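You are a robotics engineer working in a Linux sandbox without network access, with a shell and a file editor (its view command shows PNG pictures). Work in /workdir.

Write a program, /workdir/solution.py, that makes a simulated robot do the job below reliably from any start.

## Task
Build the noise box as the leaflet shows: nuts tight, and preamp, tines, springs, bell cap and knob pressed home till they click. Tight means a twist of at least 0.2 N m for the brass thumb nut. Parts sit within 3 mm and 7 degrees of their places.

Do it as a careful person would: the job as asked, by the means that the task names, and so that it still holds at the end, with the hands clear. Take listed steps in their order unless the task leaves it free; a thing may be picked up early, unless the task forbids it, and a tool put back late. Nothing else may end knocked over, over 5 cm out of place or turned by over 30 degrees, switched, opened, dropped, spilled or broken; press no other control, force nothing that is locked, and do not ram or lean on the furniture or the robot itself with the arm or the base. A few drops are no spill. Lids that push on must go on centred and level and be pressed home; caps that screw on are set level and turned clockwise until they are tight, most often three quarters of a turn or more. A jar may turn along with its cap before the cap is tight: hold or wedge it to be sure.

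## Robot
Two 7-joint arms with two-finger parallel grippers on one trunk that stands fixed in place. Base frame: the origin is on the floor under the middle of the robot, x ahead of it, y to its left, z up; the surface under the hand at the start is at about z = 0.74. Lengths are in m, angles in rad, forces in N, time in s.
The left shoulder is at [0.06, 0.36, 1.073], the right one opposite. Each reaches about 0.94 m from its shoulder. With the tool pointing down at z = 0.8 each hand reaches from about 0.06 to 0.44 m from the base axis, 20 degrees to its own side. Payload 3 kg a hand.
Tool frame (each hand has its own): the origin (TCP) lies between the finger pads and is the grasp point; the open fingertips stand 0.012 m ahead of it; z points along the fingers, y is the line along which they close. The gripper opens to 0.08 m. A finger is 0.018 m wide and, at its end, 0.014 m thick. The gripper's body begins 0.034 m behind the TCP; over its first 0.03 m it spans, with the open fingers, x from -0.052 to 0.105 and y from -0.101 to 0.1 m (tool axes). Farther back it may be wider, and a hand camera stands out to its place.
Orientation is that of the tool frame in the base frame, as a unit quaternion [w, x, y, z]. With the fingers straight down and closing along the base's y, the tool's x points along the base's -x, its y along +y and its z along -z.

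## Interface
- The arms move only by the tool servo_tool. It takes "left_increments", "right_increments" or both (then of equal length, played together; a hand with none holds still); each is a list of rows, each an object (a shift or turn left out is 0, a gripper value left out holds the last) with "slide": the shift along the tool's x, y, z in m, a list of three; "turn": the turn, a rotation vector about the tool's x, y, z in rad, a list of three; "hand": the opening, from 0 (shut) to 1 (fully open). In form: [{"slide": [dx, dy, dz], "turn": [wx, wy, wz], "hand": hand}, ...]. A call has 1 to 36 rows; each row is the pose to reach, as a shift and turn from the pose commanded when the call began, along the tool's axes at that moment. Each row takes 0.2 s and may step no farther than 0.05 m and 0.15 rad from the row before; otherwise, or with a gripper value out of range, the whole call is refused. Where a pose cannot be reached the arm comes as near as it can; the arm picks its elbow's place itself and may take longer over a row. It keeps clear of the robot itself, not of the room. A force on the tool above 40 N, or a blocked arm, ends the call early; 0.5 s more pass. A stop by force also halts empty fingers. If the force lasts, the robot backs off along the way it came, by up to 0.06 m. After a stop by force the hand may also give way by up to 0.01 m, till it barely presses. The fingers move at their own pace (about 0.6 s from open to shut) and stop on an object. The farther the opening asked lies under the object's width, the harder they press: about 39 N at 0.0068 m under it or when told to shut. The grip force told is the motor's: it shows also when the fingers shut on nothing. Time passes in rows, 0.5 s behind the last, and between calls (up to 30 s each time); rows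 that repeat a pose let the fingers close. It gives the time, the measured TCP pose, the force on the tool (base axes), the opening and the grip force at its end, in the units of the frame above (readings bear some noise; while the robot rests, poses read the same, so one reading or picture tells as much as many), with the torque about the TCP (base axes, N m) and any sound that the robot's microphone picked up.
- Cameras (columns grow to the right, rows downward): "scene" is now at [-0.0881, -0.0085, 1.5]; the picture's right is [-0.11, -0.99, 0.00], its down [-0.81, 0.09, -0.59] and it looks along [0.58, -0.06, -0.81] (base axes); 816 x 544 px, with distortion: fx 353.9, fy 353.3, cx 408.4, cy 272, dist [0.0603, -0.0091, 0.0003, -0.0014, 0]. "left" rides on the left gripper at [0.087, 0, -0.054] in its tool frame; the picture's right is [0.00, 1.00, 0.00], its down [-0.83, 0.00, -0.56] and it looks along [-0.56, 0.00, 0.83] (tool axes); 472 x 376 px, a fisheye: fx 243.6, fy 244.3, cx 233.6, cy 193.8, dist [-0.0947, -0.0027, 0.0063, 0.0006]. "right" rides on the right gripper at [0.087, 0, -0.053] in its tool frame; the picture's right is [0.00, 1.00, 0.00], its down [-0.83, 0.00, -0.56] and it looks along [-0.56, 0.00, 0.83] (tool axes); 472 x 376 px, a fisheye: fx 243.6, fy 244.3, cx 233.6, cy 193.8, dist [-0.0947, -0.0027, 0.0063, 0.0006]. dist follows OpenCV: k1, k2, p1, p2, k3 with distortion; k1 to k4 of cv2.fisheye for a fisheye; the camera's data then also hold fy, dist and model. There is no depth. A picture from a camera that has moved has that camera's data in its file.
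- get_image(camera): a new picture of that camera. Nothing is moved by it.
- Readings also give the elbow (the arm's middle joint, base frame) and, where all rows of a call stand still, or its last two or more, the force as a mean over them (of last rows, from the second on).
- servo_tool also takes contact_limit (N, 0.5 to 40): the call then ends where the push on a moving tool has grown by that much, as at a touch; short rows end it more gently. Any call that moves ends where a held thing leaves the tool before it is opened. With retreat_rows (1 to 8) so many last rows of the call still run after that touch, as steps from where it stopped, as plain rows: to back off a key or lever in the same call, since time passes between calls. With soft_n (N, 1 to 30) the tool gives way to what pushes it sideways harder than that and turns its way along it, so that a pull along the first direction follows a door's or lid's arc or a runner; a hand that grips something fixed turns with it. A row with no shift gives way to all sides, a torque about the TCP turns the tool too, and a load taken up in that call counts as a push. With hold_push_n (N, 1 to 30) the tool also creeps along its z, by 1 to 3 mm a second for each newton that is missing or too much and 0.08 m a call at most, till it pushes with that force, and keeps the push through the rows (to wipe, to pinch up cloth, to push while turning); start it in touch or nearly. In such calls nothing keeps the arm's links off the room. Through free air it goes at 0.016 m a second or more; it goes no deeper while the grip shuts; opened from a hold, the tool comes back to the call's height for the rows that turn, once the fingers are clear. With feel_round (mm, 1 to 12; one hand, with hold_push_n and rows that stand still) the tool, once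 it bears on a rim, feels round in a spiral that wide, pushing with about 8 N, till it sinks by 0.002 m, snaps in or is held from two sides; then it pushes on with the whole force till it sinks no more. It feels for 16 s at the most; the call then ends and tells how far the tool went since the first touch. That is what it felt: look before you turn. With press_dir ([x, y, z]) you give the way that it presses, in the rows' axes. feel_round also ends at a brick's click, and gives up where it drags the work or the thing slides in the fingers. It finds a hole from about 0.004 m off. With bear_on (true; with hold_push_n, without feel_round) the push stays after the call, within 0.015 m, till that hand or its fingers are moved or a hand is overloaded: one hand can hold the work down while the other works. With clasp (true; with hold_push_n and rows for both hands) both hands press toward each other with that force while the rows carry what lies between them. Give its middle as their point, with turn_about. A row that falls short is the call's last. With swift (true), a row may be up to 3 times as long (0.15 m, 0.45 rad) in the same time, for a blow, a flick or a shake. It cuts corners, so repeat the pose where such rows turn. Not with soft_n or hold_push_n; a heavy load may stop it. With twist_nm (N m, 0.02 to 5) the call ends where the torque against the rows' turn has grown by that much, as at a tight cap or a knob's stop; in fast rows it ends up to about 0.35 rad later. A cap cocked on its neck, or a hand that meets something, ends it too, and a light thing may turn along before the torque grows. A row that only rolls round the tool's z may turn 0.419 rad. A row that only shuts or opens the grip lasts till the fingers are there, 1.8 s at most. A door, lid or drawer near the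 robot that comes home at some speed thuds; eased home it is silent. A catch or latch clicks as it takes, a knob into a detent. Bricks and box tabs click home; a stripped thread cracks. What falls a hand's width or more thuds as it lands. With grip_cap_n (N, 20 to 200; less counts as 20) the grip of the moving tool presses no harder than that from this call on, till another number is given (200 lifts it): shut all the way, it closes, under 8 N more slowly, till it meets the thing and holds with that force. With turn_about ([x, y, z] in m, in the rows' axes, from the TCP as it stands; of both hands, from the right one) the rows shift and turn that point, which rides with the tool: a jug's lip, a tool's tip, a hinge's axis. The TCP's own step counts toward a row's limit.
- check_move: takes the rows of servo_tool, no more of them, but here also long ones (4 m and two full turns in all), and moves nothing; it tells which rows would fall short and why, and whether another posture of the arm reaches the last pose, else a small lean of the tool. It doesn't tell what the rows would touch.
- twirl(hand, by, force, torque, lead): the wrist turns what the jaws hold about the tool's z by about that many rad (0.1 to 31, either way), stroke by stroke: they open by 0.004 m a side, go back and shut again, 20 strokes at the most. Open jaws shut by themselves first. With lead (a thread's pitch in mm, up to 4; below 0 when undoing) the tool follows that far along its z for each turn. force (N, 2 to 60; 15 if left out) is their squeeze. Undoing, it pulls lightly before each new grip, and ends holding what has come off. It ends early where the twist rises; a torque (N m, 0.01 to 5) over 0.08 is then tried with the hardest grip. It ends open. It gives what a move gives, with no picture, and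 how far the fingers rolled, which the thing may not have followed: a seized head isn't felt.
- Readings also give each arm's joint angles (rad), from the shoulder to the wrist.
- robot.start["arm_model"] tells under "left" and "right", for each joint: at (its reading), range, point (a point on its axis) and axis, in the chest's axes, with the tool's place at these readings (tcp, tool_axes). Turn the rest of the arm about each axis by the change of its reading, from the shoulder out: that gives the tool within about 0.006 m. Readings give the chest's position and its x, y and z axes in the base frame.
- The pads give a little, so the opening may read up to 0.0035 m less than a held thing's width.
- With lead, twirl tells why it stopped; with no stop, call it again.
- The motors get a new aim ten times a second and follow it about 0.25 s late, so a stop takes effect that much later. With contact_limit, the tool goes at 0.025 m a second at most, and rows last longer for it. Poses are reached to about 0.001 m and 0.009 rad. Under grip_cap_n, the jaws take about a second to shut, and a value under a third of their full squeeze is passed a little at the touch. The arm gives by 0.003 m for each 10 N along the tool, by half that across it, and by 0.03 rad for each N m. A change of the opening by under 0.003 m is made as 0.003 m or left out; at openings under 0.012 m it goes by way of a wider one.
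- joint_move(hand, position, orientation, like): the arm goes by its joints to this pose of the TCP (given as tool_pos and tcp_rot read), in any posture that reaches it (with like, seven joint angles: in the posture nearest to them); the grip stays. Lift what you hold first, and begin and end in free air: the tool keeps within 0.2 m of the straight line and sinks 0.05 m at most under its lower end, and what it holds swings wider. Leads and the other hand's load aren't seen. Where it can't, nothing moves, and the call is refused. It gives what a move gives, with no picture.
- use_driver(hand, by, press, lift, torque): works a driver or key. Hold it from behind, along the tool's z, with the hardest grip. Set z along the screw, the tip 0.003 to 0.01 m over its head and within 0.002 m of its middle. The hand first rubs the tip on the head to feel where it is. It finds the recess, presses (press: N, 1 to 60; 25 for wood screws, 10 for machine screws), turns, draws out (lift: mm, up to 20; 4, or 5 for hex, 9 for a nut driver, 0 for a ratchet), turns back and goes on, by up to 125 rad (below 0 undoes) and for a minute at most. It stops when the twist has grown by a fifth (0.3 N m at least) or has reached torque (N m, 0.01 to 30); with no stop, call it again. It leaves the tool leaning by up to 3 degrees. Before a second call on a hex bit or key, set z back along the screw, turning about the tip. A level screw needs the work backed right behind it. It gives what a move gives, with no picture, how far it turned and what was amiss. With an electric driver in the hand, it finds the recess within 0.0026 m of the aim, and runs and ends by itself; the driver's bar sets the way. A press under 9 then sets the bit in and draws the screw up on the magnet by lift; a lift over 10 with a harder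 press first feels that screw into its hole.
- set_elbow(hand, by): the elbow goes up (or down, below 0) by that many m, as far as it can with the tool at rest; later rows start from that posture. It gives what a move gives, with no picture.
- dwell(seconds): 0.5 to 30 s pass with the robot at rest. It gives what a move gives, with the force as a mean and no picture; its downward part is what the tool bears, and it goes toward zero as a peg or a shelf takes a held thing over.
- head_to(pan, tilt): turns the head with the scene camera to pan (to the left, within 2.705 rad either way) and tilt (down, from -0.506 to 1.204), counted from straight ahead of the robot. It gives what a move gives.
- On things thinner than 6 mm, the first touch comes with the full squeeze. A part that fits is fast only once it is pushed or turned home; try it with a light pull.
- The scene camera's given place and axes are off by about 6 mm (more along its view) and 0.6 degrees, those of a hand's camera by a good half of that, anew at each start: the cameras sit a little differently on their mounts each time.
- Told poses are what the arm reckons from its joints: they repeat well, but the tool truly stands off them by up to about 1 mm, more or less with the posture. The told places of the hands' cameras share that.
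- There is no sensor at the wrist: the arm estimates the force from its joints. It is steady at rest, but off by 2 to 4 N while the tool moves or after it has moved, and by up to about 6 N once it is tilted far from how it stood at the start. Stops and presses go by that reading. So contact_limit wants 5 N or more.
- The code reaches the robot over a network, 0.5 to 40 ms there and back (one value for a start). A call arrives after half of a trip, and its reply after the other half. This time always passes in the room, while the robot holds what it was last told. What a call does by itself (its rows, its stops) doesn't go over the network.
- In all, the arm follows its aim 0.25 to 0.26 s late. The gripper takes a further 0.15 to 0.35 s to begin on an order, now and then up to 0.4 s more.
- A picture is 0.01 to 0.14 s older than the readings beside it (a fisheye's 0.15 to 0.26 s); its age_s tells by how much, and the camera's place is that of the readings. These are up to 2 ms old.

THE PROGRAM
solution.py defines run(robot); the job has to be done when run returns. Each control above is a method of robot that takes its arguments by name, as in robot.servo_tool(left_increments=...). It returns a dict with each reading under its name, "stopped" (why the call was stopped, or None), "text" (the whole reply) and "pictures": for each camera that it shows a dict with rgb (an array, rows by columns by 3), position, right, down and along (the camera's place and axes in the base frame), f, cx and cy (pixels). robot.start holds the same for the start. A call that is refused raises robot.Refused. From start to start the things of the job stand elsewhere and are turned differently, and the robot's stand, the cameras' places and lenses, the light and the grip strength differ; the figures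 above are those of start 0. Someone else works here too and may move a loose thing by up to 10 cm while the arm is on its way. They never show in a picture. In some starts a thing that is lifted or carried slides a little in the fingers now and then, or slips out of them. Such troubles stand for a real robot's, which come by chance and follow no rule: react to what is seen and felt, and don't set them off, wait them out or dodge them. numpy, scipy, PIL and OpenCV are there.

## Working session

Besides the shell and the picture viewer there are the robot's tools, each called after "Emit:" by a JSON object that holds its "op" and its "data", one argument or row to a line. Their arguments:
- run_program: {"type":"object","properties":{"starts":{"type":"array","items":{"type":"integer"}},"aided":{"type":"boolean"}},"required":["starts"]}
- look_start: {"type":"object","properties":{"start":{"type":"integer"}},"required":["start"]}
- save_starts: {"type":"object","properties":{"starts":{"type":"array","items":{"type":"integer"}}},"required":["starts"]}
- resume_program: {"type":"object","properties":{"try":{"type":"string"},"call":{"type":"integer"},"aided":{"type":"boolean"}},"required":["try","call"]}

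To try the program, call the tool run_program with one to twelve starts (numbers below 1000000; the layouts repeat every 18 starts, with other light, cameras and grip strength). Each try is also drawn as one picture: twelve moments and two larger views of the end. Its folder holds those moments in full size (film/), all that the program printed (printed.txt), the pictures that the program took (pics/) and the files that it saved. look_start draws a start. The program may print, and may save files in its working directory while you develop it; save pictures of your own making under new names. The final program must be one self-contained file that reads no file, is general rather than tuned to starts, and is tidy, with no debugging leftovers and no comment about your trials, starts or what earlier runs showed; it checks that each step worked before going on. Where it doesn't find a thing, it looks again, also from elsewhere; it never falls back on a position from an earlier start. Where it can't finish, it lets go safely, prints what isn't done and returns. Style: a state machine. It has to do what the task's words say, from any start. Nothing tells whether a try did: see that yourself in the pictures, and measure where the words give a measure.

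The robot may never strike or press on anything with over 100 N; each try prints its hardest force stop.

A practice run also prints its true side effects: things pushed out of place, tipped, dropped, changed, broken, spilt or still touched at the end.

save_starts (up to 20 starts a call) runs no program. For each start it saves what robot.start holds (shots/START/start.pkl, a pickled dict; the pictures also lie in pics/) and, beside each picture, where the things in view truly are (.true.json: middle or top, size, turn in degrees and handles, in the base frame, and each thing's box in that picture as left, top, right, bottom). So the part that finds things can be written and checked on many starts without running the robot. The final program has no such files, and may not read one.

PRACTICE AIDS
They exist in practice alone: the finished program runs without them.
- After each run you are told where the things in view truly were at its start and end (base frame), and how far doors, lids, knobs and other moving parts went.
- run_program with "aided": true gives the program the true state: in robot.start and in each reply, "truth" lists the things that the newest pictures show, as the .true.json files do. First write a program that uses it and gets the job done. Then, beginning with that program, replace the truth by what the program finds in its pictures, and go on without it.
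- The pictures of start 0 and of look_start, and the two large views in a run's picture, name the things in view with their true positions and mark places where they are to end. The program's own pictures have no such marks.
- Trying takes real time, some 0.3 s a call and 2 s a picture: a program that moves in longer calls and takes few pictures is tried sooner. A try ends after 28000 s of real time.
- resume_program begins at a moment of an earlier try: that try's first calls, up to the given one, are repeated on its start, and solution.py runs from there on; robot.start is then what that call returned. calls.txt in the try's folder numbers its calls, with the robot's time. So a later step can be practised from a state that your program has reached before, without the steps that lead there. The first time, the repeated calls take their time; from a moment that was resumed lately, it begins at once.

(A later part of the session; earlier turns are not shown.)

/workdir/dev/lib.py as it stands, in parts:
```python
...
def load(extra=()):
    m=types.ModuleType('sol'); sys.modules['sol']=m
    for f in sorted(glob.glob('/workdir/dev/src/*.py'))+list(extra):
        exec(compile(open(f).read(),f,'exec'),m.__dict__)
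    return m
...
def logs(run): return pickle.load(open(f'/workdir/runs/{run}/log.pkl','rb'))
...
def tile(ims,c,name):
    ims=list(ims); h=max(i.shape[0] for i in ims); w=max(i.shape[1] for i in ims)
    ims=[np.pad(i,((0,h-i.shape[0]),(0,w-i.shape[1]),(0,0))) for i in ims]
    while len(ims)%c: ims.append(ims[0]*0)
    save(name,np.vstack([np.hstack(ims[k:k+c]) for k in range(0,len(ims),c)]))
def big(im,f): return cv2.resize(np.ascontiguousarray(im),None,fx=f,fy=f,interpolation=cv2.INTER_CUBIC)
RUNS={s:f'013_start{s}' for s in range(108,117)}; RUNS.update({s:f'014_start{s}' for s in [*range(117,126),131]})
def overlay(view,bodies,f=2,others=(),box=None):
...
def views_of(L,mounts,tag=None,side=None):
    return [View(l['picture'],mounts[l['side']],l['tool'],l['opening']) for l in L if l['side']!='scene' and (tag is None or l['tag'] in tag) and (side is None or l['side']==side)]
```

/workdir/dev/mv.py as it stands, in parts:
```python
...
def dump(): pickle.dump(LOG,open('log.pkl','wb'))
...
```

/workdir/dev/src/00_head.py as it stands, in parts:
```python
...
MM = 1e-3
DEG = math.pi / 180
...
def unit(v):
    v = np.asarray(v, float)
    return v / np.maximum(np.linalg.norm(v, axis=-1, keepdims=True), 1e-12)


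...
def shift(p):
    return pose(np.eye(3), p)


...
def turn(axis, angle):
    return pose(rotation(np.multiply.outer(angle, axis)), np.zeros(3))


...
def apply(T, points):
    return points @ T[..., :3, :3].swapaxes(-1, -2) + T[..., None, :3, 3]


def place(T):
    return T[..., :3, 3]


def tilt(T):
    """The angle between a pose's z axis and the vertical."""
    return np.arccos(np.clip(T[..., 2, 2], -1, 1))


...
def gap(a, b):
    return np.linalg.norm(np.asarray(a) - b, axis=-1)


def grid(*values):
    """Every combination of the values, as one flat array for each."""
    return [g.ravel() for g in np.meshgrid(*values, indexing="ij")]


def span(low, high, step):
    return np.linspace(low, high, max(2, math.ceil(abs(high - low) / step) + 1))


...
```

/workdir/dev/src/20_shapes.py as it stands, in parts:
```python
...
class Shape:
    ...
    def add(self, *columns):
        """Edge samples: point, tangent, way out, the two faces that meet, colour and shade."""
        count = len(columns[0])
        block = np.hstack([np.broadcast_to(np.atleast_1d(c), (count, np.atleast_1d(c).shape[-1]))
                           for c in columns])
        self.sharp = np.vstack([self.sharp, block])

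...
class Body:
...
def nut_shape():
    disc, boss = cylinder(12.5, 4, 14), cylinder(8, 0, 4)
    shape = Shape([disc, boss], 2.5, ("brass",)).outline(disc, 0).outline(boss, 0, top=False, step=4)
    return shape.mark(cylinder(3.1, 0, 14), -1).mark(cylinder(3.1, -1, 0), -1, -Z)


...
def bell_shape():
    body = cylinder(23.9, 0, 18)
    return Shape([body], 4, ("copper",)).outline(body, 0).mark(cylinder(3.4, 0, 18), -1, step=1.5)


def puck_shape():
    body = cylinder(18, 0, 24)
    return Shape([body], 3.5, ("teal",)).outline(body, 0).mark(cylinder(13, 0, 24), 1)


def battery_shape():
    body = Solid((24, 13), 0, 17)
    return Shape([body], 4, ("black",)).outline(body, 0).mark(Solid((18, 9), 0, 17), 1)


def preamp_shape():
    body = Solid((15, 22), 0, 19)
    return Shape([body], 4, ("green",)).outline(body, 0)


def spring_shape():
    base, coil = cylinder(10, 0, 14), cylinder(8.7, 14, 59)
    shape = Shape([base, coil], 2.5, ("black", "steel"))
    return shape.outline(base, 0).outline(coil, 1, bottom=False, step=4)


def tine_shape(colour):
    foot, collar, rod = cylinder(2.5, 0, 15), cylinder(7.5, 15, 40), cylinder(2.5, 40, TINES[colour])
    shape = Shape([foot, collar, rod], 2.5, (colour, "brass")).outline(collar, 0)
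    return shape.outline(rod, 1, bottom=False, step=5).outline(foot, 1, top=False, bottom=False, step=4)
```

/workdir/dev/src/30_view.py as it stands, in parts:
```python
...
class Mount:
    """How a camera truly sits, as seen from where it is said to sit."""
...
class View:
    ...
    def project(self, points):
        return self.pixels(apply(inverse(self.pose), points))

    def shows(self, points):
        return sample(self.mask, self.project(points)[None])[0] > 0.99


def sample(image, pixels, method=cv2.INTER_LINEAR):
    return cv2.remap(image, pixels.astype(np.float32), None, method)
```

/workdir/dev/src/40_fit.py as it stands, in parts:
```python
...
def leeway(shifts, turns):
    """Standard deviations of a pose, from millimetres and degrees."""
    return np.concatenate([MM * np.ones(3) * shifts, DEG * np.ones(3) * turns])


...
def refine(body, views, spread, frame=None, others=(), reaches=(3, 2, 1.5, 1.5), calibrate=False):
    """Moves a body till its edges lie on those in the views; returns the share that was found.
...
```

View /workdir/tmp/a.png

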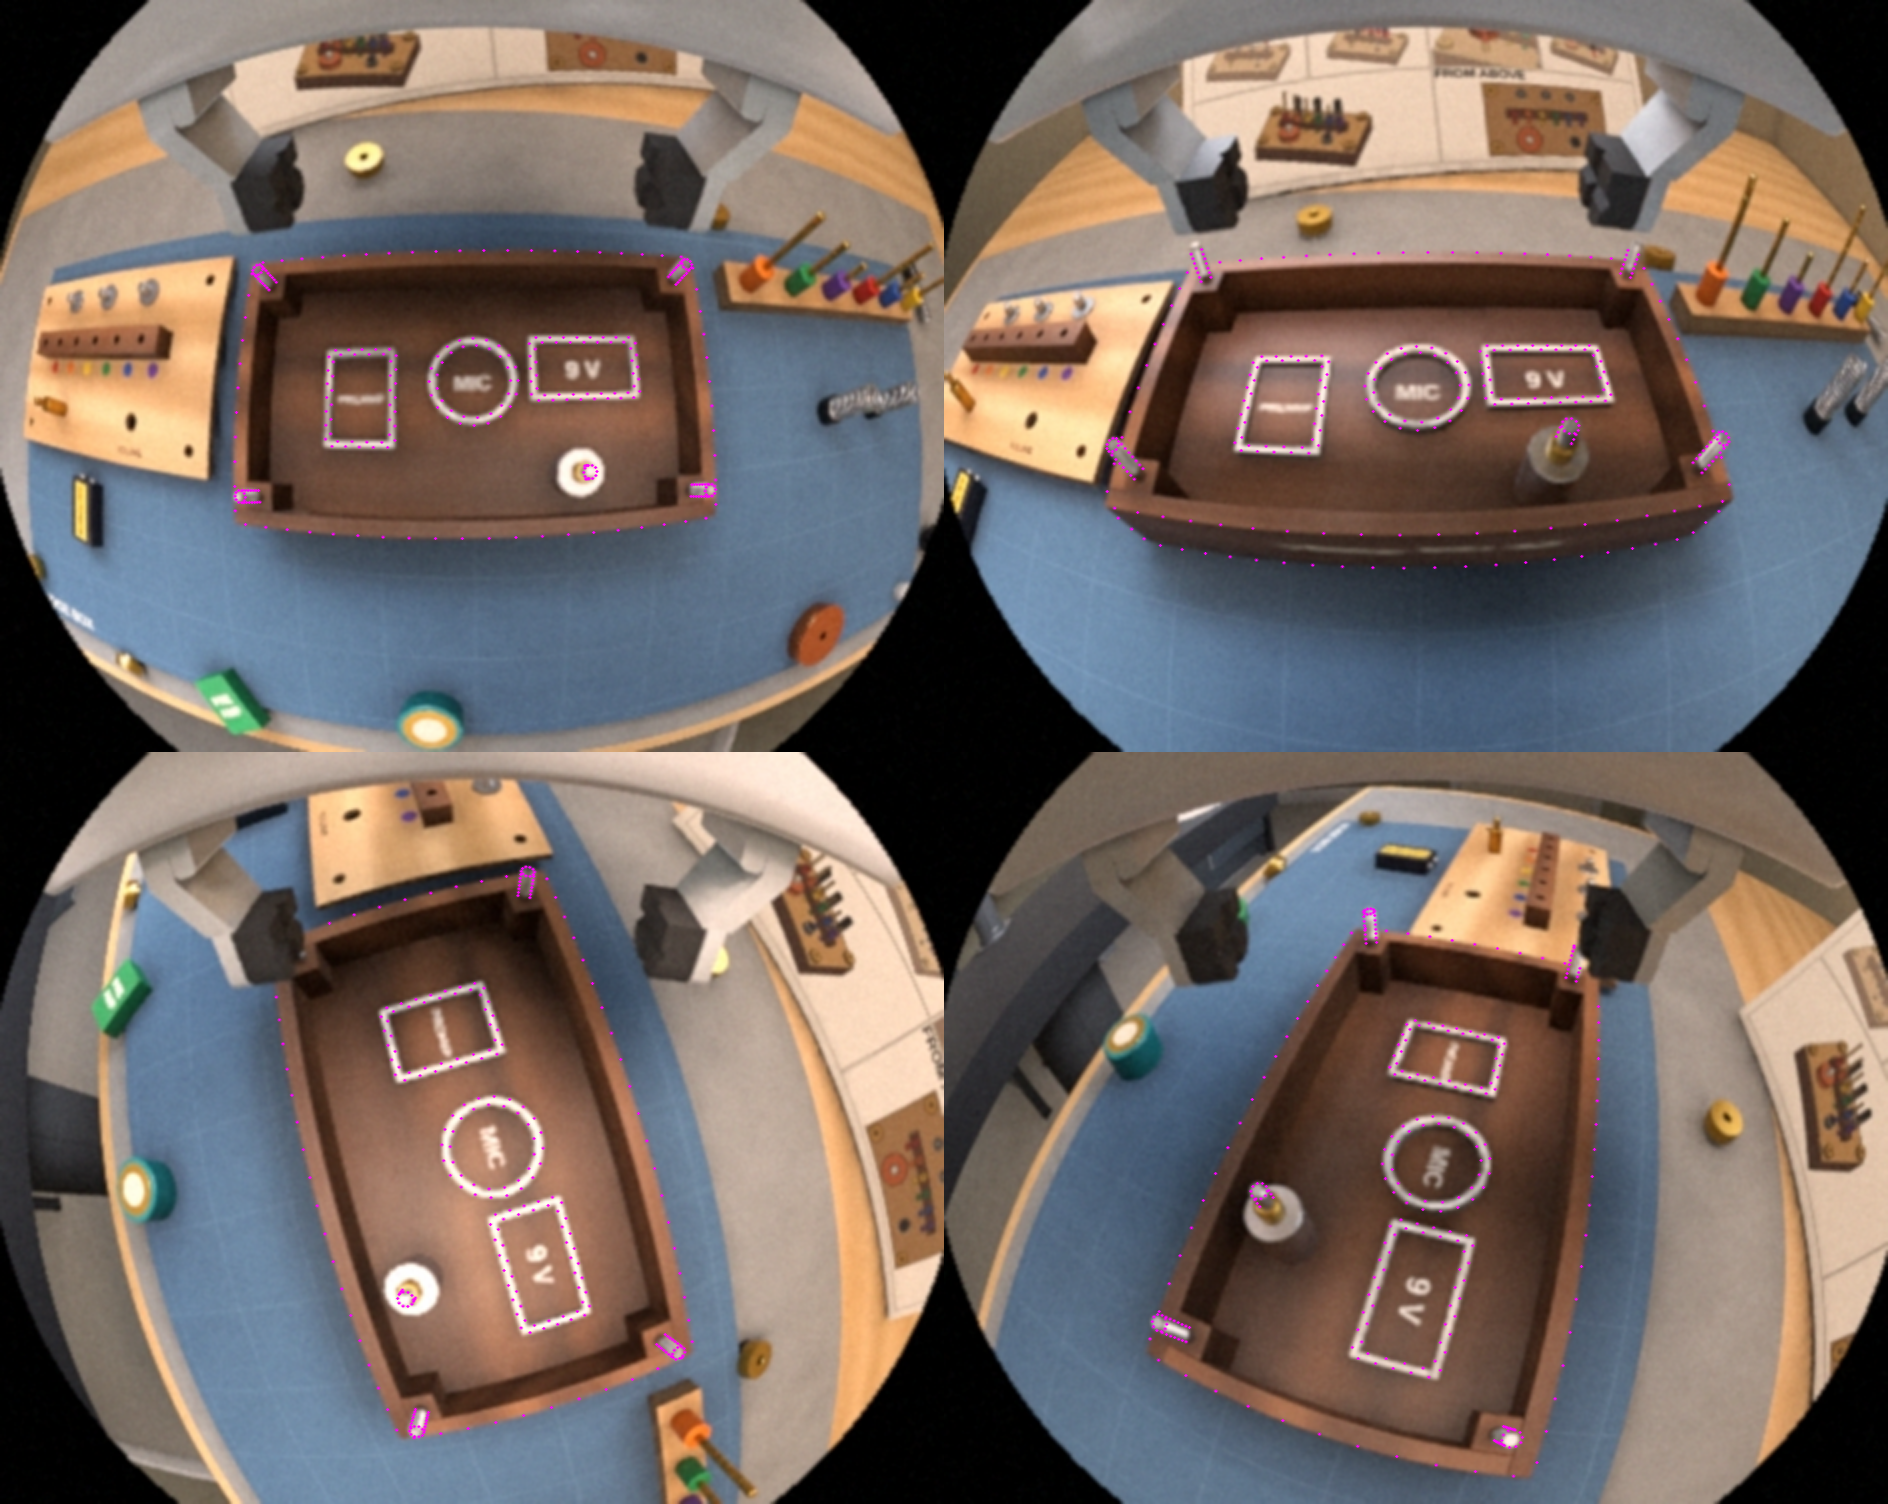

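```bash
cd /workdir/dev && cat >> lib.py <<'E'
def mounts_of(s):
    cal=pickle.load(open('/workdir/tmp/cal.pkl','rb')); M={k:Mount() for k in ('left','right')}
    for k in M: M[k].offset=cal[s][0][k]
    return M,cal[s][1][1]
def truth_of(L):
    d={}
    for l in L:
        for t in l.get('truth') or []: d[(t['name'],tuple(t['centre']))]=t
    return list(d.values())
def closeups(L,M):
    # (truth entry, views) for each close-up pair
    T=sorted(L[-1]['truth'] if L[-1]['tag']=='start' else truth_of(L),key=lambda t:t['centre'][1]); out=[]; i=0
    C=[l for l in L if l['tag'] not in ('survey','calib','leaflet','parked','start')]
    while i+1<len(C):
        a,b=C[i],C[i+1]
        if a['tag']==b['tag'] and abs(gap(place(a['tool']),place(b['tool']))-0.13)<0.015 and np.abs(a['tool'][:3,:3]-b['tool'][:3,:3]).max()<0.03:
            V=views_of([a,b],M); ray=V[0].told[:3,2]; mid=(place(V[0].told)+place(V[1].told))/2
            t=min((t for t in T if t['name']==a['tag']),key=lambda t:-unit(np.array(t['centre'])-mid)@ray); out.append((t,V)); i+=2
        else: i+=1
    return out
KINDS={'teal microphone puck':'puck','block battery':'battery','soundboard':'board','copper bell':'bell','green preamp block':'preamp','brass thumb nut':'nut','coil spring':'spring','red tine':'red','yellow tine':'yellow','orange tine':'orange','green tine':'green'}
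E
cat > t_look.py <<'E'
from lib import *
S=dict(puck=puck_shape(),battery=battery_shape(),bell=bell_shape(),preamp=preamp_shape(),nut=nut_shape(),spring=spring_shape(),red=tine_shape('red'))
ims={k:[] for k in S}
for s in (108,110,122,117):
    L=logs(RUNS[s]); M,_=mounts_of(s); done=set()
    for t,V in closeups(L,M):
        k=KINDS[t['name']]
        if k not in S or t['tilt']>3 or k in done: continue
        done.add(k); b=Body(S[k],shift(t['centre'])@turn(Z,t['yaw']*DEG)@shift(-S[k].centre)); q=refine(b,V,leeway(2,2))
        print(s,k,t['size'],'%.2f'%q,((b.centre-t['centre'])*1e3).round(1),'tilt %.1f'%(tilt(b.pose)/DEG),end=' | ')
        ims[k].append(overlay(V[0],[b],3,box=(b.centre,125)))
    print()
tile([im for k in ims for im in (ims[k]+ims[k])[:2]]+[im for k in ims for im in (ims[k]+ims[k])[2:4]],7,'a.png')
E
python3 t_look.py
```

```text
108 spring [0.02, 0.02, 0.059] 0.49 [ 1.1 -0.7 -1.1] tilt 1.7 | 108 red [0.015, 0.015, 0.115] 0.81 [ 0.8 -0.8 -3.6] tilt 0.3 | 108 bell [0.048, 0.048, 0.018] 0.84 [ 1.1 -0.2 -2.1] tilt 1.0 | 108 nut [0.025, 0.025, 0.014] 0.84 [ 0.2  0.9 -5.3] tilt 0.9 | 108 preamp [0.03, 0.044, 0.019] 0.85 [-0.3 -0.4 -0.1] tilt 1.2 | 108 battery [0.05, 0.026, 0.017] 0.55 [ 0.1  0.3 -0.4] tilt 1.3 | 108 puck [0.036, 0.036, 0.024] 0.51 [ 0.7  0.7 -1.5] tilt 1.5 | 
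110 nut [0.025, 0.025, 0.014] 0.80 [ 0.6  1.6 -2.3] tilt 0.2 | 110 spring [0.02, 0.02, 0.059] 0.51 [ 1.   0.1 -0.9] tilt 0.2 | 110 red [0.015, 0.015, 0.115] 0.76 [-0.2  0.2 -0.7] tilt 0.3 | 110 bell [0.048, 0.048, 0.018] 0.81 [-0.6  2.6 -1.1] tilt 1.1 | 110 preamp [0.03, 0.044, 0.019] 0.79 [-0.1  1.5 -1.4] tilt 0.7 | 110 puck [0.036, 0.036, 0.024] 0.56 [ 0.4  0.8 -2.3] tilt 2.1 | 110 battery [0.05, 0.026, 0.017] 0.56 [ 1.1  0.9 -0.5] tilt 0.8 | 
122 spring [0.02, 0.02, 0.059] 0.54 [0.4 0.2 2. ] tilt 0.6 | 122 red [0.015, 0.015, 0.115] 0.78 [ 0.5  0.4 -0.7] tilt 0.5 | 122 bell [0.048, 0.048, 0.018] 0.88 [ 1.   0.3 -1.3] tilt 0.3 | 122 nut [0.025, 0.025, 0.014] 0.78 [0.5 1.2 0.1] tilt 1.5 | 122 battery [0.05, 0.026, 0.017] 0.61 [ 0.8  0.5 -1.4] tilt 0.2 | 122 preamp [0.03, 0.044, 0.019] 0.87 [0.9 1.1 0.1] tilt 0.9 | 122 puck [0.036, 0.036, 0.024] 0.46 [ 0.7  0.1 -0.7] tilt 0.8 | 
117 spring [0.02, 0.02, 0.059] 0.45 [ 0.2 -0.2 -0.3] tilt 0.7 | 117 red [0.015, 0.015, 0.115] 0.59 [-0.5 -0.  -1.3] tilt 0.7 | 117 nut [0.025, 0.025, 0.014] 0.77 [-1.  -0.2 -3. ] tilt 1.3 | 117 battery [0.05, 0.026, 0.017] 0.39 [-0.8 -0.9  0.6] tilt 0.9 | 117 puck [0.036, 0.036, 0.024] 0.54 [ 1.1 -1.6 -4.7] tilt 2.2 | 
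```

View /workdir/tmp/a.png

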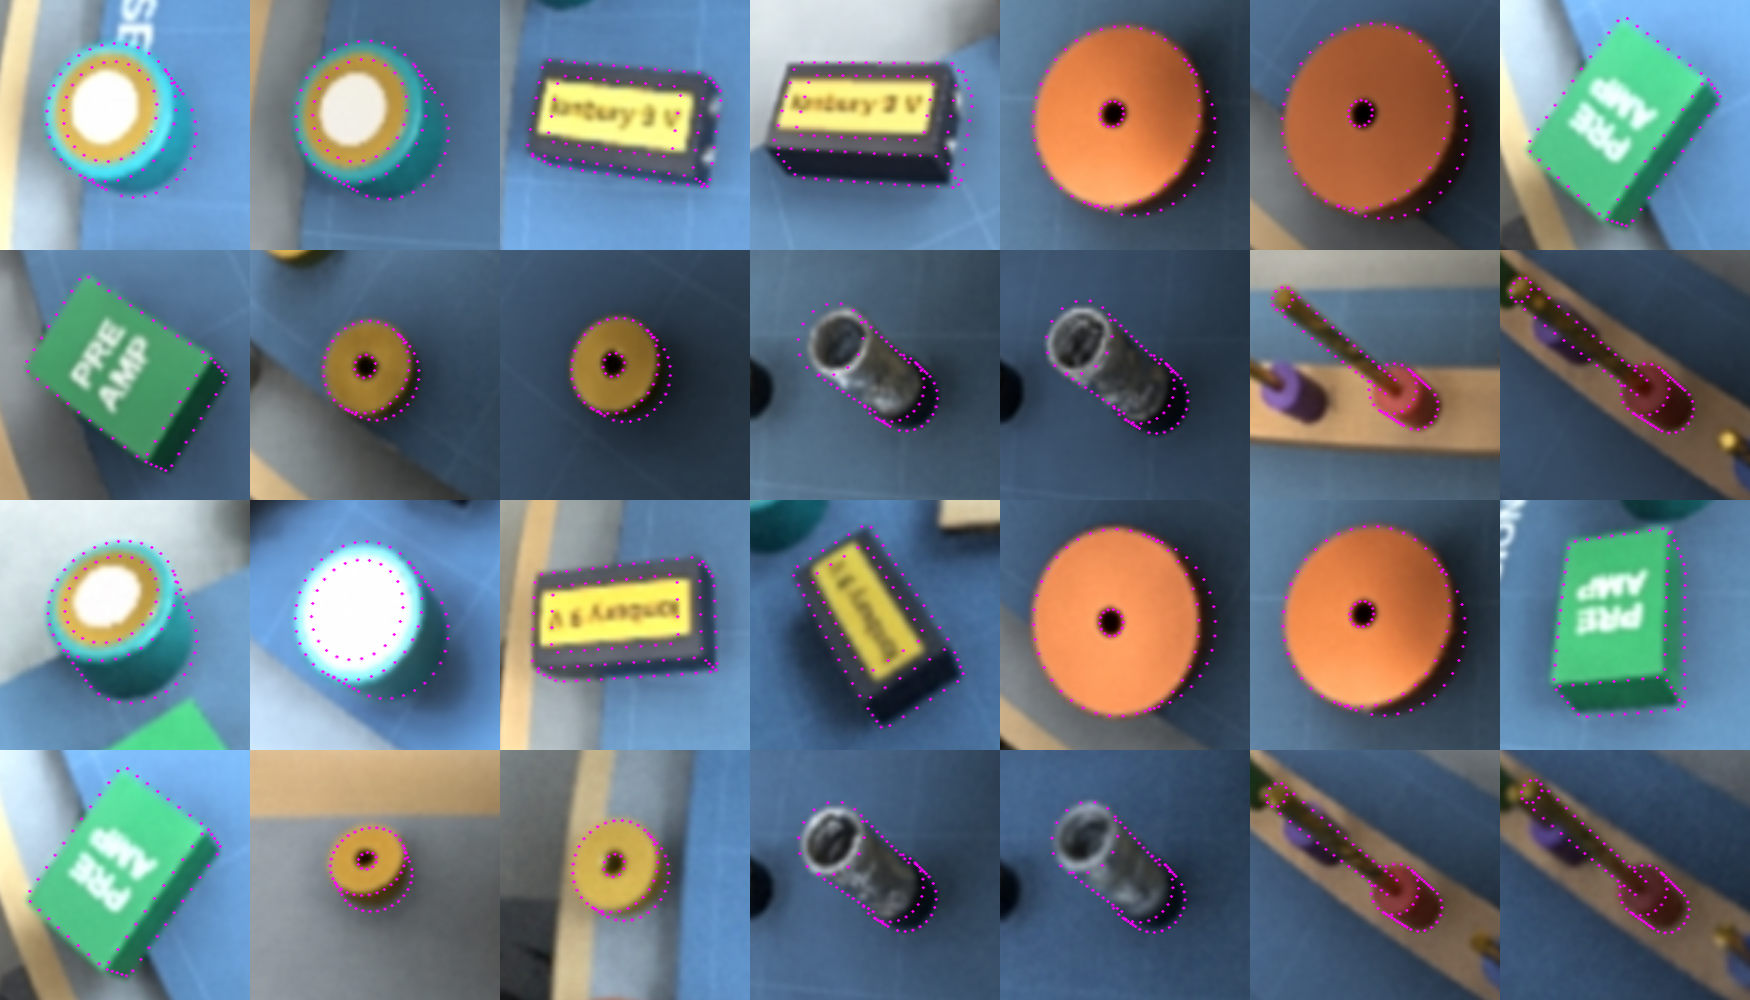

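```bash
cd /workdir/dev && cat > t_face.py <<'E'
from lib import *
S=dict(puck=puck_shape(),battery=battery_shape(),preamp=preamp_shape()); H=dict(puck=24,battery=17,preamp=19)
acc={k:[] for k in S}
for s in RUNS:
    L=logs(RUNS[s]); M,_=mounts_of(s)
    for t,V in closeups(L,M):
        k=KINDS[t['name']]
        if k not in S or t['tilt']>1: continue
        for v in V[:1]:
            T=shift(t['centre'])@turn(Z,t['yaw']*DEG)@shift(-S[k].centre)
            b=Body(S[k],T.copy()); q=refine(b,[v],leeway([2,2,.1],[.1,.1,1]))
            yy,xx=np.mgrid[30:-30:-0.125,-30:30:0.125]; P=np.dstack([xx,yy,0*xx+H[k]])*MM
            acc[k].append(sample(v.image,v.project(apply(b.pose,P.reshape(-1,3))).reshape(480,480,2),cv2.INTER_CUBIC))
ims=[]
for k in S:
    im=np.median(acc[k],0).astype(np.uint8).copy(); print(k,len(acc[k]))
    for x in range(0,480,40):
        for y in range(0,480,40): cv2.circle(im,(x,y),1,(255,0,0),-1)
    ims.append(im)
pickle.dump(acc,open('../tmp/faces.pkl','wb'))
tile(ims,3,'a.png')
E
python3 t_face.py
```

```text
puck 12
battery 15
preamp 12
```

View /workdir/tmp/a.png

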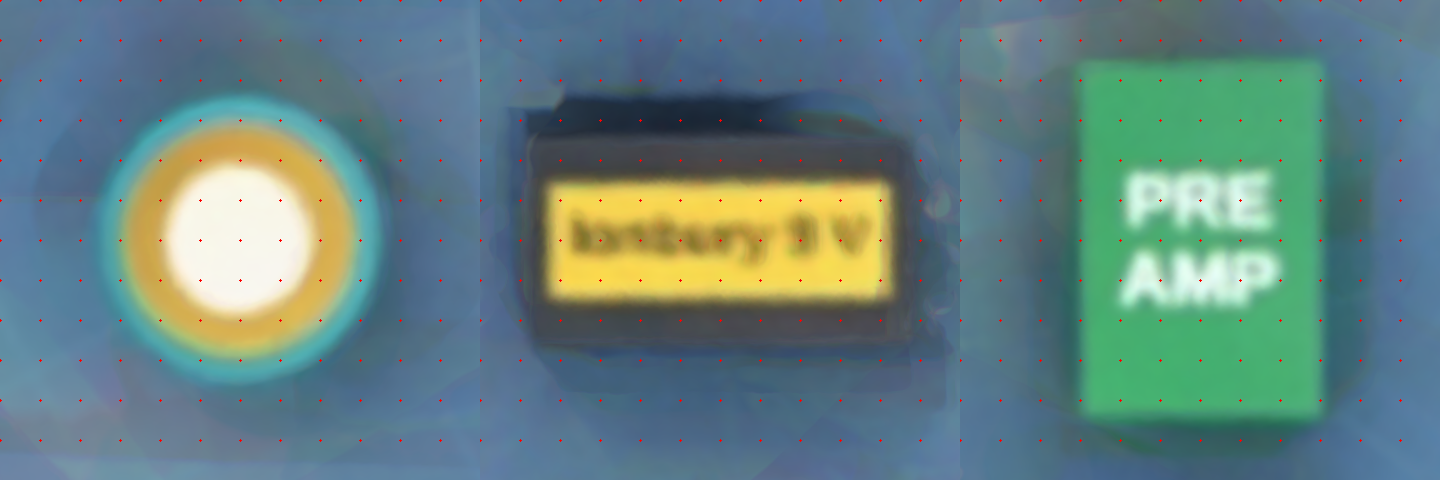

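```bash
cd /workdir/dev && cat > t_text.py <<'E'
from lib import *
acc=pickle.load(open('../tmp/faces.pkl','rb')); print(cv2.__version__)
def lettering(lines,th):
    sheet=np.zeros((480,480),np.float32)
    for text,(x0,x1),(y0,y1) in lines:
        ink=cv2.putText(np.zeros((90,600),np.uint8),text,(10,60),cv2.FONT_HERSHEY_SIMPLEX,1.5,255,th)
        x,y,w,h=cv2.boundingRect(ink); r0,r1,c0,c1=[int(round(v)) for v in (240-8*y1,240-8*y0,240+8*x0,240+8*x1)]
        sheet[r0:r1,c0:c1]=cv2.resize(ink[y:y+h,x:x+w],(c1-c0,r1-r0),interpolation=cv2.INTER_AREA)
    return cv2.GaussianBlur(sheet,(0,0),5)
ims=[]
for th in (4,7):
  for k,lines,sg,(hx,hy) in (('preamp',[('PRE',(-9,8.8),(1.6,8.4)),('AMP',(-10,10),(-8.3,-1.6))],1,(12,11)),('battery',[('Ionbury',(-18.5,6),(-3.3,3.2)),('9 V',(8.5,18.6),(-1.8,3.2))],-1,(20,5))):
    T=lettering(lines,th); sl=np.s_[240-8*hy:240+8*hy,240-8*hx:240+8*hx]; t=T[sl]; t=t-t[::-1,::-1]; r=[]
    for im in acc[k]:
        g=sg*im[sl][...,0]; g=g-g[::-1,::-1]; r.append((g*t).sum()/np.sqrt((g*g).sum()*(t*t).sum()))
    print(th,k,np.round(r,2)); m=sg*np.median(acc[k],0)[sl][...,0]
    ims+= [big(np.dstack([x]*3),2) for x in (T[sl],128+t*.6,128+(m-m[::-1,::-1])*1.5)]
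tile(ims,3,'a.png')
E
python3 t_text.py
```

```text
4.12.0
4 preamp [0.73 0.75 0.82 0.82 0.64 0.76 0.81 0.83 0.82 0.75 0.84 0.68]
4 battery [ 0.83  0.85  0.78  0.83  0.81  0.78  0.61  0.76  0.78 -0.05  0.79  0.81  0.79  0.76  0.81]
7 preamp [0.83 0.79 0.85 0.87 0.75 0.83 0.88 0.86 0.87 0.82 0.87 0.73]
7 battery [0.85 0.87 0.77 0.85 0.85 0.82 0.66 0.83 0.82 0.02 0.83 0.84 0.83 0.79 0.83]
```

```bash
cd /workdir/dev && cat > t_mos.py <<'E'
from lib import *
ims=[]
for s in (109,112,113,119,122,125):
    L=logs(RUNS[s]); M,C=mounts_of(s); V=views_of(L,M,('survey','calib'))
    yy,xx=np.mgrid[0.27:-0.29:-0.0015,-0.56:0.56:0.0015]; P=apply(C,np.dstack([xx,yy,0*xx+0.003]).reshape(-1,3))
    tot=0; W=0
    for v in V:
        px=v.project(P).reshape(*xx.shape,2); d=place(v.pose)-P; w=sample(v.mask,px)*((d[:,2]/gap(d,0))**12/gap(d,0)**2).reshape(xx.shape)
        tot=tot+w[...,None]*sample(v.image,px); W=W+w
    ims.append(tot/(W[...,None]+1e-9))
tile(ims,2,'a.png')
E
python3 t_mos.py
```

```text
(no output)
```

View /workdir/tmp/a.png

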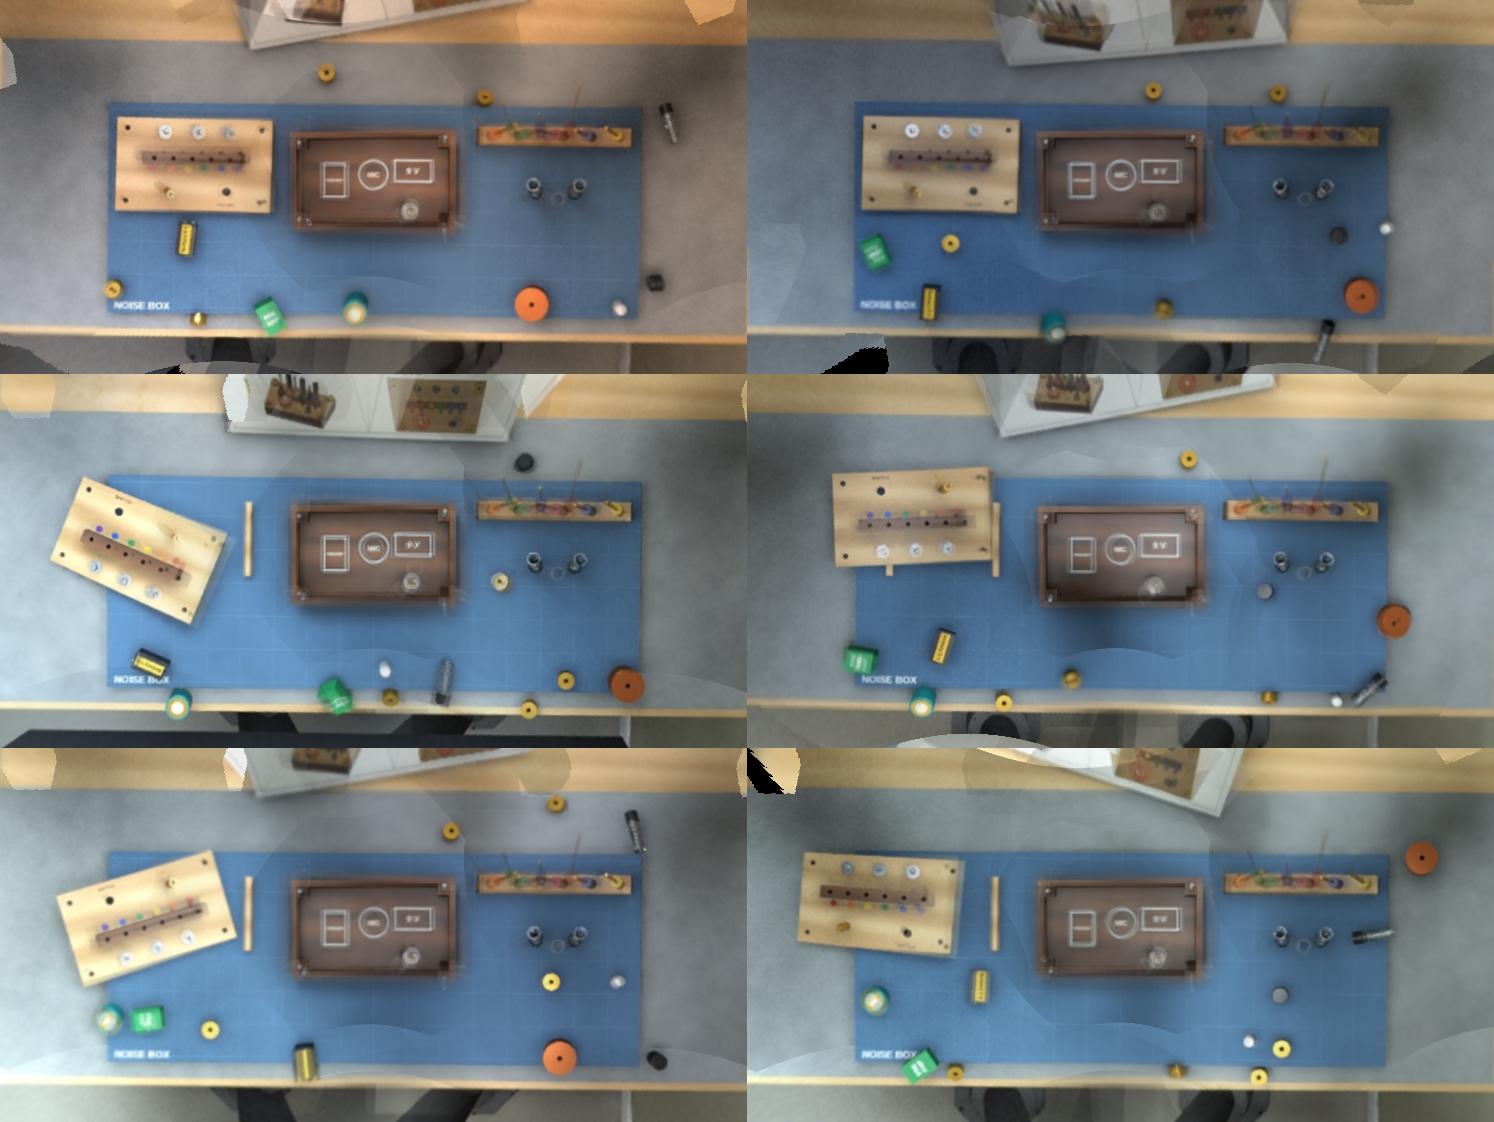

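```bash
cd /workdir/dev && cat > t_wb.py <<'E'
from lib import *
for s in RUNS:
    L=logs(RUNS[s]); M,C=mounts_of(s); line=str(s)
    xx,yy=grid(span(-.52,.52,.008),span(-.2,.17,.008)); P=apply(C,np.stack([xx,yy,0*xx],1))
    mat=(abs(xx)<.39)&(yy<.105); cloth=((abs(xx)>.41)|(yy>.125))
    for side in M:
        A=[];B=[]
        for v in views_of(L,M,None,side):
            ok=v.shows(P); c=sample(v.image,v.project(P)[None])[0]; blue=c[:,2]>1.15*c[:,0]
            if (ok&mat&blue).sum()>200 and (ok&cloth).sum()>150: A.append(np.median(c[ok&mat&blue],0)); B.append(np.median(c[ok&cloth],0))
        A=np.log(A);B=np.log(B); f=lambda a:np.stack([a[:,0]-a[:,1],a[:,2]-a[:,1],a[:,1]],1)
        a,b=f(A),f(B); line+=' | mat %s sd %s cloth %s sd %s'%((a.mean(0)*100).round().astype(int),(a.std(0)*100).round().astype(int),(b.mean(0)*100).round().astype(int),(b.std(0)*100).round().astype(int))
    print(line)
ims=[]
for s in (108,122):
    L=logs(RUNS[s]); M,C=mounts_of(s)
    for name,p in (('ring',[.276,-.034,0]),('batten',[-.19,.025,0]),('rack',[.27,.065,0.01])):
        c=apply(C,np.array([p]))[0]; V=[v for v in views_of(L,M) if v.shows(c[None])[0]]; v=min(V,key=lambda v:gap(place(v.pose),c)+0.1*abs((place(v.pose)-c)[2]/gap(place(v.pose),c)-0.7))
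        ims.append(overlay(v,[],2.5,box=(c,260)))
tile(ims,3,'a.png')
E
python3 t_wb.py
```

```text
108 | mat [-36  29 474] sd [ 3  2 17] cloth [ -4   1 489] sd [ 3  4 20] | mat [-30  21 490] sd [ 4  3 18] cloth [ -1  -4 512] sd [ 3  3 16]
109 | mat [-26  24 469] sd [ 1  1 17] cloth [  4  -3 491] sd [ 1  1 16] | mat [-20  19 467] sd [ 3  2 15] cloth [ 10  -9 490] sd [ 2  2 14]
110 | mat [-33  27 442] sd [ 2  1 27] cloth [ -3   3 460] sd [ 0  2 30] | mat [-32  26 457] sd [ 2  1 26] cloth [ -3   0 476] sd [ 1  2 25]
111 | mat [-33  24 446] sd [ 1  0 13] cloth [ -1  -3 466] sd [ 1  1 10] | mat [-35  30 455] sd [ 2  1 16] cloth [ -5   4 479] sd [ 1  2 16]
112 | mat [-36  33 433] sd [ 2  1 14] cloth [ -7   8 462] sd [ 3  2 11] | mat [-34  26 460] sd [ 3  1 23] cloth [ -5   2 490] sd [ 2  2 20]
113 | mat [-35  26 482] sd [ 2  1 18] cloth [ -4  -1 500] sd [ 2  1 24] | mat [-36  26 478] sd [ 1  1 12] cloth [ -6   0 491] sd [ 1  1 20]
114 | mat [-36  26 477] sd [ 1  1 12] cloth [ -4  -1 487] sd [ 2  1 20] | mat [-36  28 478] sd [ 2  1 16] cloth [ -4   1 490] sd [ 2  2 20]
115 | mat [-35  20 445] sd [ 1  1 23] cloth [ -4  -7 466] sd [ 2  3 22] | mat [-29  19 449] sd [ 1  1 17] cloth [  0  -7 468] sd [ 1  1 18]
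116 | mat [-37  28 464] sd [ 1  1 15] cloth [ -9   3 491] sd [ 1  2 12] | mat [-36  28 467] sd [ 1  1 14] cloth [ -7   4 495] sd [ 0  1 14]
117 | mat [-39  32 480] sd [ 2  1 24] cloth [ -8   7 502] sd [ 2  2 23] | mat [-37  31 471] sd [ 2  1 23] cloth [ -8   5 496] sd [ 1  3 20]
118 | mat [-34  27 454] sd [ 1  0 13] cloth [ -5   1 478] sd [ 2  2 13] | mat [-31  24 474] sd [1 0 9] cloth [ -3  -1 497] sd [1 1 8]
119 | mat [-38  27 471] sd [1 1 9] cloth [ -8   3 492] sd [ 0  1 13] | mat [-36  25 490] sd [ 1  1 14] cloth [ -7   1 515] sd [ 2  2 15]
120 | mat [-36  29 466] sd [ 1  1 19] cloth [ -7   5 493] sd [ 1  1 20] | mat [-33  26 486] sd [ 1  1 14] cloth [ -3   2 504] sd [ 2  2 20]
121 | mat [-32  24 468] sd [ 1  1 20] cloth [ -2   0 492] sd [ 2  2 24] | mat [-32  22 480] sd [ 2  1 17] cloth [ -2  -3 497] sd [ 2  2 24]
122 | mat [-38  27 470] sd [ 1  2 20] cloth [ -9   2 496] sd [ 1  3 25] | mat [-33  26 478] sd [ 2  3 25] cloth [ -5   2 507] sd [ 1  2 23]
123 | mat [-32  26 465] sd [1 0 6] cloth [ -2   0 482] sd [ 1  1 10] | mat [-34  28 458] sd [ 1  1 12] cloth [ -6   3 490] sd [ 0  1 12]
124 | mat [-36  23 460] sd [ 2  1 16] cloth [ -6  -2 493] sd [ 2  1 10] | mat [-35  25 465] sd [ 2  1 11] cloth [ -6  -1 491] sd [ 2  2 16]
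125 | mat [-39  25 476] sd [ 1  1 15] cloth [ -9   0 502] sd [ 1  1 14] | mat [-37  24 483] sd [ 1  1 13] cloth [ -8  -1 509] sd [ 2  2 17]
131 | mat [-33  30 458] sd [ 1  1 18] cloth [ -1   3 471] sd [ 2  2 26] | mat [-33  27 490] sd [ 2  1 16] cloth [ -2   1 497] sd [ 4  2 27]
```

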